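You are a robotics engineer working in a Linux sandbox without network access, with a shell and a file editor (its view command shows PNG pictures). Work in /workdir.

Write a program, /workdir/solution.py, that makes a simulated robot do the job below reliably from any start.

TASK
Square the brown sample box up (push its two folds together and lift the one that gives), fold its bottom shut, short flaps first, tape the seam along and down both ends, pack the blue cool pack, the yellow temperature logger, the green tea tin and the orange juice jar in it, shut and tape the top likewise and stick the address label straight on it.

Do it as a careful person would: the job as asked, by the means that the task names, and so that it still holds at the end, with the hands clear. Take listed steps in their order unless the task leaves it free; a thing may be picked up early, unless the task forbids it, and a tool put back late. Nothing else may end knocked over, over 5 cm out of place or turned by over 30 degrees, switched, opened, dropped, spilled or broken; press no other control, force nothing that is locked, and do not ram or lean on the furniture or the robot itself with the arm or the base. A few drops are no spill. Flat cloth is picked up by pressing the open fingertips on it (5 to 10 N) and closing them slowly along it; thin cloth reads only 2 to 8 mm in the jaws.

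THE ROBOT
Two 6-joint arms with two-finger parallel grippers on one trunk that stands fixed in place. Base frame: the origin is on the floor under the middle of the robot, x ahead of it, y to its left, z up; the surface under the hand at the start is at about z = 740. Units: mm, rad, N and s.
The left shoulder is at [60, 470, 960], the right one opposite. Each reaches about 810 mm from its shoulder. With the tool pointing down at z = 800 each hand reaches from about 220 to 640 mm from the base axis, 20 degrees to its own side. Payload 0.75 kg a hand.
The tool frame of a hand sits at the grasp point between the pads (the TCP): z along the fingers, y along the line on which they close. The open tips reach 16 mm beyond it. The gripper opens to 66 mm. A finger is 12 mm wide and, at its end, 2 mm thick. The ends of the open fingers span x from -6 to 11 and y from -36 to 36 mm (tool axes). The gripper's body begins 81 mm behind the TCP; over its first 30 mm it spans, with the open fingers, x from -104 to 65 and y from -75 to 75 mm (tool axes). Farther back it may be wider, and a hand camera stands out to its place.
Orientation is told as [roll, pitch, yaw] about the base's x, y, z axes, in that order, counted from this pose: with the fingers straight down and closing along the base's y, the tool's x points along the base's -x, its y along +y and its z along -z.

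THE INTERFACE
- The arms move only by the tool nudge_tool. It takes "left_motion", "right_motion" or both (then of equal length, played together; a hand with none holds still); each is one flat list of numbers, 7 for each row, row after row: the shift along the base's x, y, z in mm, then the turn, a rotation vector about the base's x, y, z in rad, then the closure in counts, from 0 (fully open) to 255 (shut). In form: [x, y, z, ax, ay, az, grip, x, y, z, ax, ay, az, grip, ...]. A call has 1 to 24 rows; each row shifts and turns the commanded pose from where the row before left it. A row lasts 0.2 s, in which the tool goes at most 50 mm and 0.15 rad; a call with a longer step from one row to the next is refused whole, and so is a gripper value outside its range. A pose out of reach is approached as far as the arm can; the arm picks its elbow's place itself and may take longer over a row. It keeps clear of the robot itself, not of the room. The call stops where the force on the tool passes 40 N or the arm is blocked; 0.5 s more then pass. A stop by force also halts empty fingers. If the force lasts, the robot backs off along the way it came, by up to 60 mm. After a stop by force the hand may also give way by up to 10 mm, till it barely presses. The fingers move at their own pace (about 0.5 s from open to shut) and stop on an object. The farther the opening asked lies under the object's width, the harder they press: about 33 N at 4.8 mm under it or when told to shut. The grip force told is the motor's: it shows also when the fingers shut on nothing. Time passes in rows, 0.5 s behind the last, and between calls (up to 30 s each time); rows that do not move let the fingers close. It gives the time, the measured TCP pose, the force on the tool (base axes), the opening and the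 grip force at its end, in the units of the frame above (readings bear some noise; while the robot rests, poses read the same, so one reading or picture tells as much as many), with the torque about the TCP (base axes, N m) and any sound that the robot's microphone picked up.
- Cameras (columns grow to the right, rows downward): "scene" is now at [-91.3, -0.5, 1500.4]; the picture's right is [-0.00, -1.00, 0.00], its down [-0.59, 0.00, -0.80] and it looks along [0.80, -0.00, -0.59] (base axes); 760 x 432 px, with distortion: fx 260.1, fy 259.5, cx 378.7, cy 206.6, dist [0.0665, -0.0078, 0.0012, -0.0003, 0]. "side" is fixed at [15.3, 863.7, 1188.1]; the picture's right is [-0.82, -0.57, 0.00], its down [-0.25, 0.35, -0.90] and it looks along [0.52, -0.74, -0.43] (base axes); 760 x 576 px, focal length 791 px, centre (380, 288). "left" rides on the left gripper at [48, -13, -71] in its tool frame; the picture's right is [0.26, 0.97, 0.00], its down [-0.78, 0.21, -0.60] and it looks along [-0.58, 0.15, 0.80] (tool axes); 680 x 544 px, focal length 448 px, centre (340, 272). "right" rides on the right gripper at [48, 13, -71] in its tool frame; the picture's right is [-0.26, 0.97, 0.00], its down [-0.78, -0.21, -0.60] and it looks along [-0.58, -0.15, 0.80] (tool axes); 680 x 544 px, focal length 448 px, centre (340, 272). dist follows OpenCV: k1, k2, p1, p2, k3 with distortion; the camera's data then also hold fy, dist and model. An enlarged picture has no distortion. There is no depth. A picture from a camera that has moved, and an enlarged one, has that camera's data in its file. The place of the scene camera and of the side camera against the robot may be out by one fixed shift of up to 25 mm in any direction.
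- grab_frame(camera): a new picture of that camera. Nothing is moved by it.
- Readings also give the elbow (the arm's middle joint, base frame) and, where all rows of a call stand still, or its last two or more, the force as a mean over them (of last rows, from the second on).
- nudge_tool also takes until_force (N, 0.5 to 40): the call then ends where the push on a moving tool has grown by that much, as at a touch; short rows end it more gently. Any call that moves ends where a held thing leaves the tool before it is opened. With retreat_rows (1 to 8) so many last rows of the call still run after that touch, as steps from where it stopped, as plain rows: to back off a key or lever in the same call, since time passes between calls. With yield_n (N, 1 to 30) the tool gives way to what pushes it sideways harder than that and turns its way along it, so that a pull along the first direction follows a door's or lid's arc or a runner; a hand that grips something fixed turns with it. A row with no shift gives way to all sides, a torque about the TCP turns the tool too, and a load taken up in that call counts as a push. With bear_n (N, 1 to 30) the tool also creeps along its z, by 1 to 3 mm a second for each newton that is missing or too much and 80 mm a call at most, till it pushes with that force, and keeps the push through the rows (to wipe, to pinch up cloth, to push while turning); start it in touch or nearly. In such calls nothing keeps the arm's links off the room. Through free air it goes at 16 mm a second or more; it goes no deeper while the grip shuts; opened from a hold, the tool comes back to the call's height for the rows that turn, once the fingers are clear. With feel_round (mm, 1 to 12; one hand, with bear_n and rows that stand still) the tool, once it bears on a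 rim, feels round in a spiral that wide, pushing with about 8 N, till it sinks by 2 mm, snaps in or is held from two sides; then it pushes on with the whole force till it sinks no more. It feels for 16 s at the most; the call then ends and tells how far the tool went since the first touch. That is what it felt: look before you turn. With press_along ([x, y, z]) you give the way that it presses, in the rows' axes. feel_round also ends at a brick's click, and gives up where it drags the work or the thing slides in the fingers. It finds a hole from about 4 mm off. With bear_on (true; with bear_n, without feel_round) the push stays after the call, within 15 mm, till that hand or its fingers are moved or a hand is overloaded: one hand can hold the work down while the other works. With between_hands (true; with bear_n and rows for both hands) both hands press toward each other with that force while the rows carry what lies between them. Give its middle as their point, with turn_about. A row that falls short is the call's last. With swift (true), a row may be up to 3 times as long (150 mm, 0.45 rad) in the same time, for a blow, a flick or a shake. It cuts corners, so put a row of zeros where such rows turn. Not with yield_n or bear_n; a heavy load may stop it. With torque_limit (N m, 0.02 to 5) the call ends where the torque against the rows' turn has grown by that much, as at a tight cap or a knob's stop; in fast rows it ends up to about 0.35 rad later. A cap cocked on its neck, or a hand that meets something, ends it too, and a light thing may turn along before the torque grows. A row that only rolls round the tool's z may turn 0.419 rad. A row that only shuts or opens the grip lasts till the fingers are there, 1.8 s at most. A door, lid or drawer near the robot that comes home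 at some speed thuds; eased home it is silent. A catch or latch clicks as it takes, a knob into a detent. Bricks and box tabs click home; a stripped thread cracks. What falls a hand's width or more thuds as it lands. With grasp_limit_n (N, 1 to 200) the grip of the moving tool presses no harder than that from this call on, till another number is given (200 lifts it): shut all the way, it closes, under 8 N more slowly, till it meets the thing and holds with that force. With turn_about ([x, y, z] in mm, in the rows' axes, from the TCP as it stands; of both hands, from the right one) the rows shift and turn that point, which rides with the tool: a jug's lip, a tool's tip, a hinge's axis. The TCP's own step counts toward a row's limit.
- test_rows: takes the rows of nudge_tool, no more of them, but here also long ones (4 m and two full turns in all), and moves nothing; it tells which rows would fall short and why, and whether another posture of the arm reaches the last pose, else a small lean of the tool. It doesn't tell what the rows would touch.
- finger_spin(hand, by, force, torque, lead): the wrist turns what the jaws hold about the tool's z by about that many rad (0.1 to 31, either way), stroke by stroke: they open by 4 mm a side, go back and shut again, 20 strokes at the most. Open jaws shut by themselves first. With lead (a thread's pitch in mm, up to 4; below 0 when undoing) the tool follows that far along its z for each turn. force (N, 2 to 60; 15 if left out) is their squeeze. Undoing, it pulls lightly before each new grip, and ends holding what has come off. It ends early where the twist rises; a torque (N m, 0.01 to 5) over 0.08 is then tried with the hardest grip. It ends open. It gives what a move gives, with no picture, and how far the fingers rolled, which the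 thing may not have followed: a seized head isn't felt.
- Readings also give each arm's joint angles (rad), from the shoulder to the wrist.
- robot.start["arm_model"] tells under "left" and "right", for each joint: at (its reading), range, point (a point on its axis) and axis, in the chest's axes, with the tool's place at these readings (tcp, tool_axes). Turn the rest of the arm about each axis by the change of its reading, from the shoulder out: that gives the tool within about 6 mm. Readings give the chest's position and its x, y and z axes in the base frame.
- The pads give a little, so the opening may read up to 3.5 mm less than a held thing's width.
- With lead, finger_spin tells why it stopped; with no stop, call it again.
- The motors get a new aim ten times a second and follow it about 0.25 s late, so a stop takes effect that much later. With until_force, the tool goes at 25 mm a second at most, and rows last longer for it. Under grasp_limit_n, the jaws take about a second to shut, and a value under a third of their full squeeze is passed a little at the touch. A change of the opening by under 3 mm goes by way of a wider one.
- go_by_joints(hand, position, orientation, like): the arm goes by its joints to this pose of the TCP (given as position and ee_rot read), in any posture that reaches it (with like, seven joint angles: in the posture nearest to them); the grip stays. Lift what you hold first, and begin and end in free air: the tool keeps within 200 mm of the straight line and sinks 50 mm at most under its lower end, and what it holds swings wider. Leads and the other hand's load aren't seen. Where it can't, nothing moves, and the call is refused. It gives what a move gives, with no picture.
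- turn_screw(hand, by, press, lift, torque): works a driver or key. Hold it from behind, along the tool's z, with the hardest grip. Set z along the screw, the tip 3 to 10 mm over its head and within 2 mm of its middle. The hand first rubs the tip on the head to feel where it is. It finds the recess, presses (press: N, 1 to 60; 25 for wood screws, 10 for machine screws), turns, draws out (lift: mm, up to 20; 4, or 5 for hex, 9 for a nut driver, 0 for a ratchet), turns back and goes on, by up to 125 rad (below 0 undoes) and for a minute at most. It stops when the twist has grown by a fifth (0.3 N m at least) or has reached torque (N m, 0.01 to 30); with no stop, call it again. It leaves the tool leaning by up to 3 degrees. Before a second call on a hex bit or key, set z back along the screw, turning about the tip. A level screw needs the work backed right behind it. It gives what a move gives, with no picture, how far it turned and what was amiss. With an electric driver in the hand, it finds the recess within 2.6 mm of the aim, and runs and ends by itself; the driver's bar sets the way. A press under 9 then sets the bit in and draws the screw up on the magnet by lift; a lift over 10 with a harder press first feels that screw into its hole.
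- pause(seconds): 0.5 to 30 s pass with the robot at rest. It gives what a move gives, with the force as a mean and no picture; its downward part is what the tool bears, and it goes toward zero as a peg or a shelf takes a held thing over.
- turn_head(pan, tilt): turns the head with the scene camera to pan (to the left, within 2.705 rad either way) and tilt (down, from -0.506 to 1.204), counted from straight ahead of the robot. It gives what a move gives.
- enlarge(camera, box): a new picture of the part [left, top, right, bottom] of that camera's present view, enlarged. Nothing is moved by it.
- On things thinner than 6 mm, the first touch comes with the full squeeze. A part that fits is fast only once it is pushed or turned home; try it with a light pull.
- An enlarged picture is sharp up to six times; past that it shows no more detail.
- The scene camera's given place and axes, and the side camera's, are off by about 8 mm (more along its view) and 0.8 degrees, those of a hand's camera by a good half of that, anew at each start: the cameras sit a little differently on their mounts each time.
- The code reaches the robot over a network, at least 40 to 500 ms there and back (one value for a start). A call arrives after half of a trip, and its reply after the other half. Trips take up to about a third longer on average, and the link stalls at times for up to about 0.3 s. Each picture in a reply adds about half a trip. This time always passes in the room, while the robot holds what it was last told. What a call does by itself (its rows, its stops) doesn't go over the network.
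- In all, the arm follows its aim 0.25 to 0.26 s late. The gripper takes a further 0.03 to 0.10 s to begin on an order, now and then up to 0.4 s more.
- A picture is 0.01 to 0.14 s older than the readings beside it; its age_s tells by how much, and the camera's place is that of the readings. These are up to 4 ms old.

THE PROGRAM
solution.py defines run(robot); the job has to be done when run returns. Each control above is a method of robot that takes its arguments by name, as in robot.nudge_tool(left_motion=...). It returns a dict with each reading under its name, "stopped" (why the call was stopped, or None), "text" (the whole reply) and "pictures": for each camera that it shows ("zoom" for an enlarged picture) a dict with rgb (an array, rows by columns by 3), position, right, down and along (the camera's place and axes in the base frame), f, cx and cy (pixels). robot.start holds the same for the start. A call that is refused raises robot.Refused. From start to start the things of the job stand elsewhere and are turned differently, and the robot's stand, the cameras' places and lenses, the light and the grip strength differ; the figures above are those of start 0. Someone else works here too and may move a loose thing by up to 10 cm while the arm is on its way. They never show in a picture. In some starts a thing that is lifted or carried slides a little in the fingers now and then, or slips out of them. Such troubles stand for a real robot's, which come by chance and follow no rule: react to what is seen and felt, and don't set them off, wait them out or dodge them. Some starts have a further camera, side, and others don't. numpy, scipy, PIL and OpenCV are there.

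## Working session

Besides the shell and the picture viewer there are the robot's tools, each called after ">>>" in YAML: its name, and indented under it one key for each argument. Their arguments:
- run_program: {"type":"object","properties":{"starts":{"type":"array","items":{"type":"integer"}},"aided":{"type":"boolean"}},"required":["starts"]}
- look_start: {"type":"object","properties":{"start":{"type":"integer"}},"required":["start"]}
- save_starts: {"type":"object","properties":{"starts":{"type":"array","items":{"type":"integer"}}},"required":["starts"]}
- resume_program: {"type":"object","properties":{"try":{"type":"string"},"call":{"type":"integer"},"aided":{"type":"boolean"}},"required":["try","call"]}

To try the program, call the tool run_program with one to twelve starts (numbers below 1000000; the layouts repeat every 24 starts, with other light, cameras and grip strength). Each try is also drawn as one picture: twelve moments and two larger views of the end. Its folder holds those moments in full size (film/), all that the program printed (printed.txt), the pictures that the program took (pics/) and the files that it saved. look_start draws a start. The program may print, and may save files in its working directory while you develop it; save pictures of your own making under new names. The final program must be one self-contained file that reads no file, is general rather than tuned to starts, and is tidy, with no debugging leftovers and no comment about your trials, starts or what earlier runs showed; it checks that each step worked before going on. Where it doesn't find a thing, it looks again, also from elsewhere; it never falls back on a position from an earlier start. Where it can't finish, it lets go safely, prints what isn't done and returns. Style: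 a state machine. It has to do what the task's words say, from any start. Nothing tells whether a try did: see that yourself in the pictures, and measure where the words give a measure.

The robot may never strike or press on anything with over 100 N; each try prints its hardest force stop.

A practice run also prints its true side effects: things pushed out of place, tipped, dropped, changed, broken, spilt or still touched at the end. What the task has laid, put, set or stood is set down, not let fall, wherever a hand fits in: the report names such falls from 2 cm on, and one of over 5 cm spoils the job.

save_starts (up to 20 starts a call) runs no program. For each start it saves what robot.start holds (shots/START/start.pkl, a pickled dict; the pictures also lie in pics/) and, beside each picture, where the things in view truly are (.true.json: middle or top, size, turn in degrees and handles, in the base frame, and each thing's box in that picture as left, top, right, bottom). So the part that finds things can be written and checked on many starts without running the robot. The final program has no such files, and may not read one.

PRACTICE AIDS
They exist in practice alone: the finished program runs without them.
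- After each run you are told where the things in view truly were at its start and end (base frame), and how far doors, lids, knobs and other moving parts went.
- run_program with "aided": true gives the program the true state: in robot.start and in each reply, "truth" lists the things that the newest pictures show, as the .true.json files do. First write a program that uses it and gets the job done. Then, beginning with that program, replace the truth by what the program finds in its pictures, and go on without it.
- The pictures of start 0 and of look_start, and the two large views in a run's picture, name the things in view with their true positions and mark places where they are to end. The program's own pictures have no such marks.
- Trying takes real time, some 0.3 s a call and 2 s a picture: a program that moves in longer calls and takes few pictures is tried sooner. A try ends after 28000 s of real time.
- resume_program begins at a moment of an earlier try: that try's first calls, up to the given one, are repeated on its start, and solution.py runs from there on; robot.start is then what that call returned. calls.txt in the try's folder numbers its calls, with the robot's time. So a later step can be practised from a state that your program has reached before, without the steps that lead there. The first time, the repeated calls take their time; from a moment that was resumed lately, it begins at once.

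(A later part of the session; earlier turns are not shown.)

>>> run_program:
  starts: [0,1,2,4,5,6,7]
  aided: true

```text
start 0: the program ran to its end; ended at 908 s after 502 calls; force stops 0; side effects: none; picture: runs/051_start0/film.png
truly, at the start (base frame, mm): brown sample box middle [489.0, 138.0, 742.0], turned -100.0 degrees; blue cool pack middle [582.0, 355.0, 752.0], turned 25.0 degrees; brown sample box inside top [445.0, 146.0, 828.0], turned -100.0 degrees; yellow temperature logger middle [520.0, 529.0, 750.0], turned -2.0 degrees; green tea tin middle [444.0, 345.0, 760.0], turned -58.0 degrees; orange juice jar middle [375.0, 510.0, 770.0], turned 165.0 degrees; address label middle [561.0, -421.0, 815.0], turned -66.0 degrees; brown sample box back bottom flap middle [367.0, -13.0, 752.0], turned to 0.0 degrees (shut 90.0, open 0.0); brown sample box right bottom flap middle [364.0, -48.0, 745.0], turned to -0.0 degrees (shut 90.0, open 0.0); brown sample box back wall middle [459.0, -29.0, 752.0], turned to 178.0 degrees (shut 90.0, open 0.0); brown sample box back top flap middle [551.0, -45.0, 752.0], turned to 0.0 degrees (shut 90.0, open 0.0); brown sample box front bottom flap middle [396.0, 155.0, 742.0], turned to 0.0 degrees (shut 90.0, open 0.0); brown sample box left bottom flap middle [406.0, 189.0, 749.0], turned to 0.0 degrees (shut 90.0, open 0.0); brown sample box left wall middle [495.0, 173.0, 749.0], turned to 2.0 degrees (shut 90.0, open 0.0); brown sample box front top flap middle [581.0, 122.0, 742.0], turned to 0.0 degrees (shut 90.0, open 0.0); brown sample box left top flap middle [583.0, 157.0, 749.0], turned to 0.0 degrees (shut 90.0, open 0.0)
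truly, at the end (base frame, mm): brown sample box middle [446.0, 70.0, 792.0], turned -29.0 degrees; blue cool pack middle [406.0, -9.0, 759.0], turned -29.0 degrees; brown sample box inside top [404.0, -6.0, 748.0], turned -29.0 degrees; yellow temperature logger middle [402.0, -15.0, 781.0], turned -33.0 degrees; green tea tin middle [432.0, 45.0, 763.0], turned 96.0 degrees; orange juice jar middle [374.0, -61.0, 774.0], turned 151.0 degrees; address label middle [377.0, -42.0, 845.0], turned -121.0 degrees; label feeder middle [584.0, -411.0, 777.0], turned -66.0 degrees
truly, parts that move: brown sample box back bottom flap turns from 90 (shut) to 0 (open) degrees: 0 at the start, -0.2 to 90.3 on the way, 90 at the end; brown sample box right bottom flap turns from 90 (shut) to 0 (open) degrees: -0 at the start, -0 to 158.4 on the way, 89.7 at the end; brown sample box back wall turns from 90 (shut) to 0 (open) degrees: 178 at the start, 45 to 178 on the way, 89.9 at the end; brown sample box back top flap turns from 90 (shut) to 0 (open) degrees: 0 at the start, -71 to 90.4 on the way, 90.3 at the end; brown sample box front bottom flap turns from 90 (shut) to 0 (open) degrees: 0 at the start, 0 to 90.3 on the way, 90 at the end; brown sample box left bottom flap turns from 90 (shut) to 0 (open) degrees: 0 at the start, 0 to 158.8 on the way, 89.7 at the end; brown sample box left wall turns from 90 (shut) to 0 (open) degrees: 2 at the start, 2 to 135 on the way, 90 at the end; brown sample box front top flap turns from 90 (shut) to 0 (open) degrees: 0 at the start, -69.9 to 90.4 on the way, 90.2 at the end
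ended in done top call 502
real 1152 cpu 31

start 1: the program ran to its end; ended at 1143 s after 518 calls; force stops 0; side effects: none; picture: runs/051_start1/film.png
truly, at the start (base frame, mm): brown sample box middle [295.0, 137.0, 742.0], turned -67.0 degrees; blue cool pack middle [476.0, 340.0, 752.0], turned -173.0 degrees; brown sample box inside top [254.0, 120.0, 828.0], turned -67.0 degrees; yellow temperature logger middle [332.0, 525.0, 750.0], turned -150.0 degrees; green tea tin middle [317.0, 358.0, 760.0], turned -131.0 degrees; orange juice jar middle [442.0, 497.0, 770.0], turned 161.0 degrees; address label middle [440.0, -403.0, 815.0], turned -92.0 degrees; brown sample box back bottom flap middle [273.0, -56.0, 752.0], turned to 0.0 degrees (shut 90.0, open 0.0); brown sample box back wall middle [360.0, -20.0, 752.0], turned to 178.0 degrees (shut 90.0, open 0.0); brown sample box front bottom flap middle [208.0, 101.0, 742.0], turned to 0.0 degrees (shut 90.0, open 0.0); brown sample box left bottom flap middle [198.0, 135.0, 749.0], turned to 0.0 degrees (shut 90.0, open 0.0); brown sample box left wall middle [281.0, 169.0, 749.0], turned to 2.0 degrees (shut 90.0, open 0.0); brown sample box back top flap middle [447.0, 16.0, 752.0], turned to 0.0 degrees (shut 90.0, open 0.0); brown sample box front top flap middle [382.0, 173.0, 742.0], turned to 0.0 degrees (shut 90.0, open 0.0); brown sample box left top flap middle [364.0, 204.0, 749.0], turned to 0.0 degrees (shut 90.0, open 0.0); red tape gun middle [440.0, -209.0, 769.0], turned 8.0 degrees
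truly, at the end (base frame, mm): brown sample box middle [401.0, 112.0, 792.0], turned -30.0 degrees; blue cool pack middle [355.0, 30.0, 759.0], turned 150.0 degrees; brown sample box inside top [358.0, 37.0, 748.0], turned -30.0 degrees; yellow temperature logger middle [353.0, 28.0, 781.0], turned 150.0 degrees; green tea tin middle [389.0, 86.0, 763.0], turned 36.0 degrees; orange juice jar middle [328.0, -18.0, 774.0], turned -30.0 degrees; address label middle [332.0, -3.0, 845.0], turned -121.0 degrees; label feeder middle [465.0, -404.0, 777.0], turned -91.0 degrees
truly, parts that move: brown sample box back bottom flap turns from 90 (shut) to 0 (open) degrees: 0 at the start, 0 to 90.5 on the way, 90 at the end; brown sample box back wall turns from 90 (shut) to 0 (open) degrees: 178 at the start, 45 to 178 on the way, 90.4 at the end; brown sample box front bottom flap turns from 90 (shut) to 0 (open) degrees: 0 at the start, -0.4 to 90.5 on the way, 90 at the end; brown sample box left bottom flap turns from 90 (shut) to 0 (open) degrees: 0 at the start, 0 to 159.4 on the way, 89.7 at the end; brown sample box left wall turns from 90 (shut) to 0 (open) degrees: 2 at the start, 2 to 135 on the way, 89.6 at the end; brown sample box back top flap turns from 90 (shut) to 0 (open) degrees: 0 at the start, -71.6 to 90.4 on the way, 90.3 at the end; brown sample box front top flap turns from 90 (shut) to 0 (open) degrees: 0 at the start, -68.6 to 90.4 on the way, 90.2 at the end; brown sample box left top flap turns from 90 (shut) to 0 (open) degrees: 0 at the start, 0 to 159.2 on the way, 90 at the end
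Trouble in stick_label: I did not get hold of the address label
ended in done top call 518
real 1250 cpu 34

start 2: the program ran to its end; ended at 491 s after 261 calls; force stops 0; side effects: none; picture: runs/051_start2/film.png
truly, at the start (base frame, mm): brown sample box middle [485.0, 24.0, 742.0], turned -94.0 degrees; blue cool pack middle [388.0, 288.0, 752.0], turned 22.0 degrees; brown sample box inside top [441.0, 28.0, 828.0], turned -94.0 degrees; yellow temperature logger middle [515.0, 210.0, 750.0], turned -64.0 degrees; green tea tin middle [422.0, 435.0, 760.0], turned -111.0 degrees; orange juice jar middle [593.0, 337.0, 770.0], turned -30.0 degrees; address label middle [394.0, -546.0, 815.0], turned -81.0 degrees; brown sample box left bottom flap middle [398.0, 66.0, 749.0], turned to 0.0 degrees (shut 90.0, open 0.0); brown sample box back bottom flap middle [378.0, -138.0, 752.0], turned to 0.0 degrees (shut 90.0, open 0.0); brown sample box front bottom flap middle [391.0, 31.0, 742.0], turned to 0.0 degrees (shut 90.0, open 0.0); brown sample box left wall middle [488.0, 59.0, 749.0], turned to 2.0 degrees (shut 90.0, open 0.0); brown sample box back wall middle [472.0, -145.0, 752.0], turned to 178.0 degrees (shut 90.0, open 0.0); brown sample box left top flap middle [577.0, 52.0, 749.0], turned to 0.0 degrees (shut 90.0, open 0.0); brown sample box front top flap middle [579.0, 17.0, 742.0], turned to 0.0 degrees (shut 90.0, open 0.0); brown sample box back top flap middle [566.0, -152.0, 752.0], turned to 0.0 degrees (shut 90.0, open 0.0)
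truly, at the end (base frame, mm): brown sample box middle [490.0, 10.0, 792.0], turned -92.0 degrees; blue cool pack middle [388.0, 288.0, 752.0], turned 24.0 degrees; brown sample box inside top [403.0, 12.0, 748.0], turned -92.0 degrees; yellow temperature logger middle [515.0, 210.0, 750.0], turned -64.0 degrees; green tea tin middle [422.0, 435.0, 760.0], turned -111.0 degrees; orange juice jar middle [593.0, 337.0, 770.0], turned -30.0 degrees; address label middle [394.0, -546.0, 815.0], turned -81.0 degrees; label feeder middle [420.0, -542.0, 777.0], turned -81.0 degrees; red tape gun middle [483.0, -375.0, 769.0], turned -7.0 degrees; brown sample box left top flap middle [406.0, 134.0, 882.0], turned to 0.0 degrees (shut 90.0, open 0.0); brown sample box right top flap middle [400.0, -110.0, 882.0], turned to -0.0 degrees (shut 90.0, open 0.0)
truly, parts that move: brown sample box left bottom flap turns from 90 (shut) to 0 (open) degrees: 0 at the start, 0 to 159 on the way, 89.7 at the end; brown sample box back bottom flap turns from 90 (shut) to 0 (open) degrees: 0 at the start, 0 to 90.5 on the way, 90 at the end; brown sample box front bottom flap turns from 90 (shut) to 0 (open) degrees: 0 at the start, 0 to 90.5 on the way, 90 at the end; brown sample box left wall turns from 90 (shut) to 0 (open) degrees: 2 at the start, 2 to 135 on the way, 89.9 at the end; brown sample box back wall turns from 90 (shut) to 0 (open) degrees: 178 at the start, 45 to 178 on the way, 90.1 at the end; brown sample box left top flap turns from 90 (shut) to 0 (open) degrees: 0 at the start, 0 to 0 on the way, 0 at the end; brown sample box front top flap turns from 90 (shut) to 0 (open) degrees: 0 at the start, -70.1 to 3.7 on the way, -33.8 at the end; brown sample box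 back top flap turns from 90 (shut) to 0 (open) degrees: 0 at the start, -70.8 to 1.1 on the way, -34.1 at the end
Trouble in pack: the arm was stopped: stopped in row 8 (left hand): the held thing left the tool; the commanded pose is now the measured one
Trouble in check_packed: the cool pack is not in the box
Trouble in check_packed: the cool pack is not in the box
EXC too many troubles
ended in check_packed top call 261
real 670 cpu 24

start 4: the program ran to its end; ended at 911 s after 515 calls; force stops 0; side effects: none; picture: runs/051_start4/film.png
truly, at the start (base frame, mm): brown sample box middle [485.0, 94.0, 742.0], turned -96.0 degrees; blue cool pack middle [628.0, 291.0, 752.0], turned 127.0 degrees; brown sample box inside top [441.0, 98.0, 828.0], turned -96.0 degrees; yellow temperature logger middle [437.0, 331.0, 750.0], turned -32.0 degrees; green tea tin middle [387.0, 452.0, 760.0], turned 54.0 degrees; orange juice jar middle [355.0, 304.0, 770.0], turned 97.0 degrees; address label middle [562.0, -473.0, 815.0], turned -97.0 degrees; brown sample box back bottom flap middle [376.0, -66.0, 752.0], turned to 0.0 degrees (shut 90.0, open 0.0); brown sample box right bottom flap middle [376.0, -102.0, 745.0], turned to -0.0 degrees (shut 90.0, open 0.0); brown sample box back wall middle [469.0, -75.0, 752.0], turned to 178.0 degrees (shut 90.0, open 0.0); brown sample box front bottom flap middle [392.0, 103.0, 742.0], turned to 0.0 degrees (shut 90.0, open 0.0); brown sample box left bottom flap middle [399.0, 137.0, 749.0], turned to 0.0 degrees (shut 90.0, open 0.0); brown sample box back top flap middle [562.0, -84.0, 752.0], turned to 0.0 degrees (shut 90.0, open 0.0); brown sample box left wall middle [489.0, 129.0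, 749.0], turned to 2.0 degrees (shut 90.0, open 0.0); brown sample box front top flap middle [579.0, 85.0, 742.0], turned to 0.0 degrees (shut 90.0, open 0.0); red tape gun middle [449.0, -302.0, 769.0], turned 10.0 degrees
truly, at the end (base frame, mm): brown sample box middle [434.0, 73.0, 792.0], turned -26.0 degrees; blue cool pack middle [394.0, -10.0, 759.0], turned 155.0 degrees; brown sample box inside top [397.0, -5.0, 748.0], turned -26.0 degrees; yellow temperature logger middle [394.0, -13.0, 781.0], turned -27.0 degrees; green tea tin middle [422.0, 47.0, 763.0], turned -130.0 degrees; orange juice jar middle [368.0, -61.0, 774.0], turned 154.0 degrees; address label middle [375.0, -47.0, 845.0], turned -120.0 degrees; red tape gun middle [454.0, -301.0, 769.0], turned 11.0 degrees; label feeder middle [588.0, -476.0, 777.0], turned -97.0 degrees
truly, parts that move: brown sample box back bottom flap turns from 90 (shut) to 0 (open) degrees: 0 at the start, 0 to 90.4 on the way, 90 at the end; brown sample box right bottom flap turns from 90 (shut) to 0 (open) degrees: -0 at the start, -0 to 158.8 on the way, 89.7 at the end; brown sample box back wall turns from 90 (shut) to 0 (open) degrees: 178 at the start, 45 to 178 on the way, 90.1 at the end; brown sample box front bottom flap turns from 90 (shut) to 0 (open) degrees: 0 at the start, 0 to 90.4 on the way, 90 at the end; brown sample box left bottom flap turns from 90 (shut) to 0 (open) degrees: 0 at the start, 0 to 158.9 on the way, 89.7 at the end; brown sample box back top flap turns from 90 (shut) to 0 (open) degrees: 0 at the start, -73.5 to 90.5 on the way, 90.3 at the end; brown sample box left wall turns from 90 (shut) to 0 (open) degrees: 2 at the start, 2 to 135 on the way, 89.9 at the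 end; brown sample box front top flap turns from 90 (shut) to 0 (open) degrees: 0 at the start, -71 to 90.5 on the way, 90.2 at the end
ended in done top call 515
real 1059 cpu 34

start 5: the program ran to its end; ended at 927 s after 517 calls; force stops 0; side effects: none; picture: runs/051_start5/film.png
truly, at the start (base frame, mm): brown sample box middle [456.0, 127.0, 742.0], turned -107.0 degrees; blue cool pack middle [643.0, 384.0, 752.0], turned 6.0 degrees; brown sample box inside top [413.0, 140.0, 828.0], turned -107.0 degrees; yellow temperature logger middle [482.0, 451.0, 750.0], turned -67.0 degrees; green tea tin middle [386.0, 446.0, 760.0], turned 140.0 degrees; orange juice jar middle [402.0, 351.0, 770.0], turned -39.0 degrees; address label middle [485.0, -493.0, 815.0], turned -71.0 degrees; brown sample box back bottom flap middle [317.0, -9.0, 752.0], turned to 0.0 degrees (shut 90.0, open 0.0); brown sample box back wall middle [407.0, -36.0, 752.0], turned to 178.0 degrees (shut 90.0, open 0.0); brown sample box back top flap middle [497.0, -63.0, 752.0], turned to 0.0 degrees (shut 90.0, open 0.0); brown sample box front bottom flap middle [366.0, 154.0, 742.0], turned to 0.0 degrees (shut 90.0, open 0.0); brown sample box left bottom flap middle [380.0, 187.0, 749.0], turned to 0.0 degrees (shut 90.0, open 0.0); brown sample box left wall middle [466.0, 161.0, 749.0], turned to 2.0 degrees (shut 90.0, open 0.0); brown sample box front top flap middle [546.0, 100.0, 742.0], turned to 0.0 degrees (shut 90.0, open 0.0); brown sample box left top flap middle [552.0, 135.0, 749.0], turned to 0.0 degrees (shut 90.0, open 0.0); red tape gun middle [543.0, -284.0, 769.0], turned -6.0 degrees
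truly, at the end (base frame, mm): brown sample box middle [413.0, 83.0, 792.0], turned -27.0 degrees; blue cool pack middle [372.0, 2.0, 759.0], turned -27.0 degrees; brown sample box inside top [374.0, 6.0, 748.0], turned -27.0 degrees; yellow temperature logger middle [368.0, 0.0, 781.0], turned 154.0 degrees; green tea tin middle [400.0, 57.0, 763.0], turned -53.0 degrees; orange juice jar middle [344.0, -50.0, 774.0], turned -27.0 degrees; address label middle [351.0, -34.0, 845.0], turned -121.0 degrees; label feeder middle [510.0, -485.0, 777.0], turned -71.0 degrees
truly, parts that move: brown sample box back bottom flap turns from 90 (shut) to 0 (open) degrees: 0 at the start, 0 to 90.6 on the way, 90 at the end; brown sample box back wall turns from 90 (shut) to 0 (open) degrees: 178 at the start, 45 to 178 on the way, 90 at the end; brown sample box back top flap turns from 90 (shut) to 0 (open) degrees: 0 at the start, -69.8 to 90.5 on the way, 90.3 at the end; brown sample box front bottom flap turns from 90 (shut) to 0 (open) degrees: 0 at the start, 0 to 90.6 on the way, 90 at the end; brown sample box left bottom flap turns from 90 (shut) to 0 (open) degrees: 0 at the start, 0 to 159.5 on the way, 89.7 at the end; brown sample box left wall turns from 90 (shut) to 0 (open) degrees: 2 at the start, 2 to 135 on the way, 90 at the end; brown sample box front top flap turns from 90 (shut) to 0 (open) degrees: 0 at the start, -71.8 to 90.5 on the way, 90.2 at the end; brown sample box left top flap turns from 90 (shut) to 0 (open) degrees: 0 at the start, 0 to 159.1 on the way, 90 at the end
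ended in done top call 517
real 1072 cpu 32

start 6: the program ran to its end; ended at 925 s after 504 calls; force stops 0; side effects: none; picture: runs/051_start6/film.png
truly, at the start (base frame, mm): brown sample box middle [459.0, 48.0, 742.0], turned -82.0 degrees; blue cool pack middle [454.0, 355.0, 752.0], turned -19.0 degrees; brown sample box inside top [415.0, 41.0, 828.0], turned -82.0 degrees; yellow temperature logger middle [681.0, 257.0, 750.0], turned -97.0 degrees; green tea tin middle [332.0, 302.0, 760.0], turned 48.0 degrees; orange juice jar middle [561.0, 248.0, 770.0], turned 8.0 degrees; address label middle [420.0, -567.0, 815.0], turned -94.0 degrees; brown sample box back bottom flap middle [391.0, -134.0, 752.0], turned to 0.0 degrees (shut 90.0, open 0.0); brown sample box front bottom flap middle [366.0, 34.0, 742.0], turned to 0.0 degrees (shut 90.0, open 0.0); brown sample box back wall middle [484.0, -120.0, 752.0], turned to 178.0 degrees (shut 90.0, open 0.0); brown sample box left bottom flap middle [365.0, 69.0, 749.0], turned to 0.0 degrees (shut 90.0, open 0.0); brown sample box left wall middle [454.0, 83.0, 749.0], turned to 2.0 degrees (shut 90.0, open 0.0); brown sample box back top flap middle [577.0, -107.0, 752.0], turned to 0.0 degrees (shut 90.0, open 0.0); brown sample box front top flap middle [552.0, 62.0, 742.0], turned to 0.0 degrees (shut 90.0, open 0.0); brown sample box left top flap middle [543.0, 96.0, 749.0], turned to 0.0 degrees (shut 90.0, open 0.0); red tape gun middle [526.0, -359.0, 769.0], turned 15.0 degrees
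truly, at the end (base frame, mm): brown sample box middle [449.0, 71.0, 792.0], turned -31.0 degrees; blue cool pack middle [402.0, -9.0, 759.0], turned -30.0 degrees; brown sample box inside top [405.0, -3.0, 748.0], turned -31.0 degrees; yellow temperature logger middle [398.0, -9.0, 781.0], turned -30.0 degrees; green tea tin middle [435.0, 46.0, 763.0], turned -102.0 degrees; orange juice jar middle [374.0, -58.0, 774.0], turned -33.0 degrees; address label middle [383.0, -38.0, 845.0], turned -121.0 degrees; label feeder middle [446.0, -569.0, 777.0], turned -95.0 degrees; red tape gun middle [537.0, -361.0, 769.0], turned 13.0 degrees
truly, parts that move: brown sample box back bottom flap turns from 90 (shut) to 0 (open) degrees: 0 at the start, 0 to 90.5 on the way, 90 at the end; brown sample box front bottom flap turns from 90 (shut) to 0 (open) degrees: 0 at the start, 0 to 90.5 on the way, 90 at the end; brown sample box back wall turns from 90 (shut) to 0 (open) degrees: 178 at the start, 45 to 178 on the way, 90 at the end; brown sample box left bottom flap turns from 90 (shut) to 0 (open) degrees: 0 at the start, 0 to 158.8 on the way, 89.7 at the end; brown sample box left wall turns from 90 (shut) to 0 (open) degrees: 2 at the start, 2 to 135 on the way, 90 at the end; brown sample box back top flap turns from 90 (shut) to 0 (open) degrees: 0 at the start, -71.9 to 90.6 on the way, 90.3 at the end; brown sample box front top flap turns from 90 (shut) to 0 (open) degrees: 0 at the start, -68.9 to 90.6 on the way, 90.1 at the end; brown sample box left top flap turns from 90 (shut) to 0 (open) degrees: 0 at the start, 0 to 159 on the way, 90 at the end
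Trouble in stick_label: I did not get hold of the address label
ended in done top call 504
real 1183 cpu 32

start 7: the program ran to its end; ended at 1099 s after 523 calls; force stops 1, the hardest at 43 N; side effects: none; picture: runs/051_start7/film.png
truly, at the start (base frame, mm): brown sample box middle [414.0, 61.0, 742.0], turned -83.0 degrees; blue cool pack middle [502.0, 464.0, 752.0], turned -8.0 degrees; brown sample box inside top [369.0, 55.0, 828.0], turned -83.0 degrees; yellow temperature logger middle [430.0, 342.0, 750.0], turned 27.0 degrees; green tea tin middle [346.0, 442.0, 760.0], turned 80.0 degrees; orange juice jar middle [470.0, 251.0, 770.0], turned -173.0 degrees; address label middle [384.0, -498.0, 815.0], turned -83.0 degrees; brown sample box back bottom flap middle [341.0, -120.0, 752.0], turned to 0.0 degrees (shut 90.0, open 0.0); brown sample box front bottom flap middle [320.0, 49.0, 742.0], turned to 0.0 degrees (shut 90.0, open 0.0); brown sample box left bottom flap middle [320.0, 84.0, 749.0], turned to 0.0 degrees (shut 90.0, open 0.0); brown sample box back wall middle [435.0, -108.0, 752.0], turned to 178.0 degrees (shut 90.0, open 0.0); brown sample box left wall middle [409.0, 95.0, 749.0], turned to 2.0 degrees (shut 90.0, open 0.0); brown sample box back top flap middle [528.0, -96.0, 752.0], turned to 0.0 degrees (shut 90.0, open 0.0); brown sample box front top flap middle [507.0, 72.0, 742.0], turned to 0.0 degrees (shut 90.0, open 0.0); brown sample box left top flap middle [498.0, 107.0, 749.0], turned to 0.0 degrees (shut 90.0, open 0.0); red tape gun middle [407.0, -305.0, 769.0], turned 2.0 degrees
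truly, at the end (base frame, mm): brown sample box middle [418.0, 76.0, 792.0], turned -31.0 degrees; blue cool pack middle [372.0, -4.0, 759.0], turned -31.0 degrees; brown sample box inside top [373.0, 2.0, 748.0], turned -31.0 degrees; yellow temperature logger middle [374.0, -7.0, 781.0], turned 146.0 degrees; green tea tin middle [404.0, 51.0, 763.0], turned -110.0 degrees; orange juice jar middle [341.0, -50.0, 774.0], turned 54.0 degrees; address label middle [350.0, -35.0, 845.0], turned -121.0 degrees; label feeder middle [410.0, -495.0, 777.0], turned -83.0 degrees; red tape gun middle [413.0, -303.0, 769.0], turned 1.0 degrees
truly, parts that move: brown sample box back bottom flap turns from 90 (shut) to 0 (open) degrees: 0 at the start, 0 to 90.4 on the way, 90 at the end; brown sample box front bottom flap turns from 90 (shut) to 0 (open) degrees: 0 at the start, 0 to 90.4 on the way, 90 at the end; brown sample box left bottom flap turns from 90 (shut) to 0 (open) degrees: 0 at the start, 0 to 159 on the way, 89.7 at the end; brown sample box back wall turns from 90 (shut) to 0 (open) degrees: 178 at the start, 45 to 178 on the way, 90.6 at the end; brown sample box left wall turns from 90 (shut) to 0 (open) degrees: 2 at the start, 2 to 135 on the way, 89.4 at the end; brown sample box back top flap turns from 90 (shut) to 0 (open) degrees: 0 at the start, -70.7 to 90.5 on the way, 90.3 at the end; brown sample box front top flap turns from 90 (shut) to 0 (open) degrees: 0 at the start, -68.6 to 90.5 on the way, 90.2 at the end; brown sample box left top flap turns from 90 (shut) to 0 (open) degrees: 0 at the start, 0 to 158.9 on the way, 90 at the end
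Trouble in stand_up: the arm was stopped: stopped in row 3 (left hand): the force on the tool passed its limit at 43 N (the readings are from after the stop); the commanded pose is now the measured one
Trouble in stick_label: I did not get hold of the address label
ended in done top call 523
real 1341 cpu 38
```

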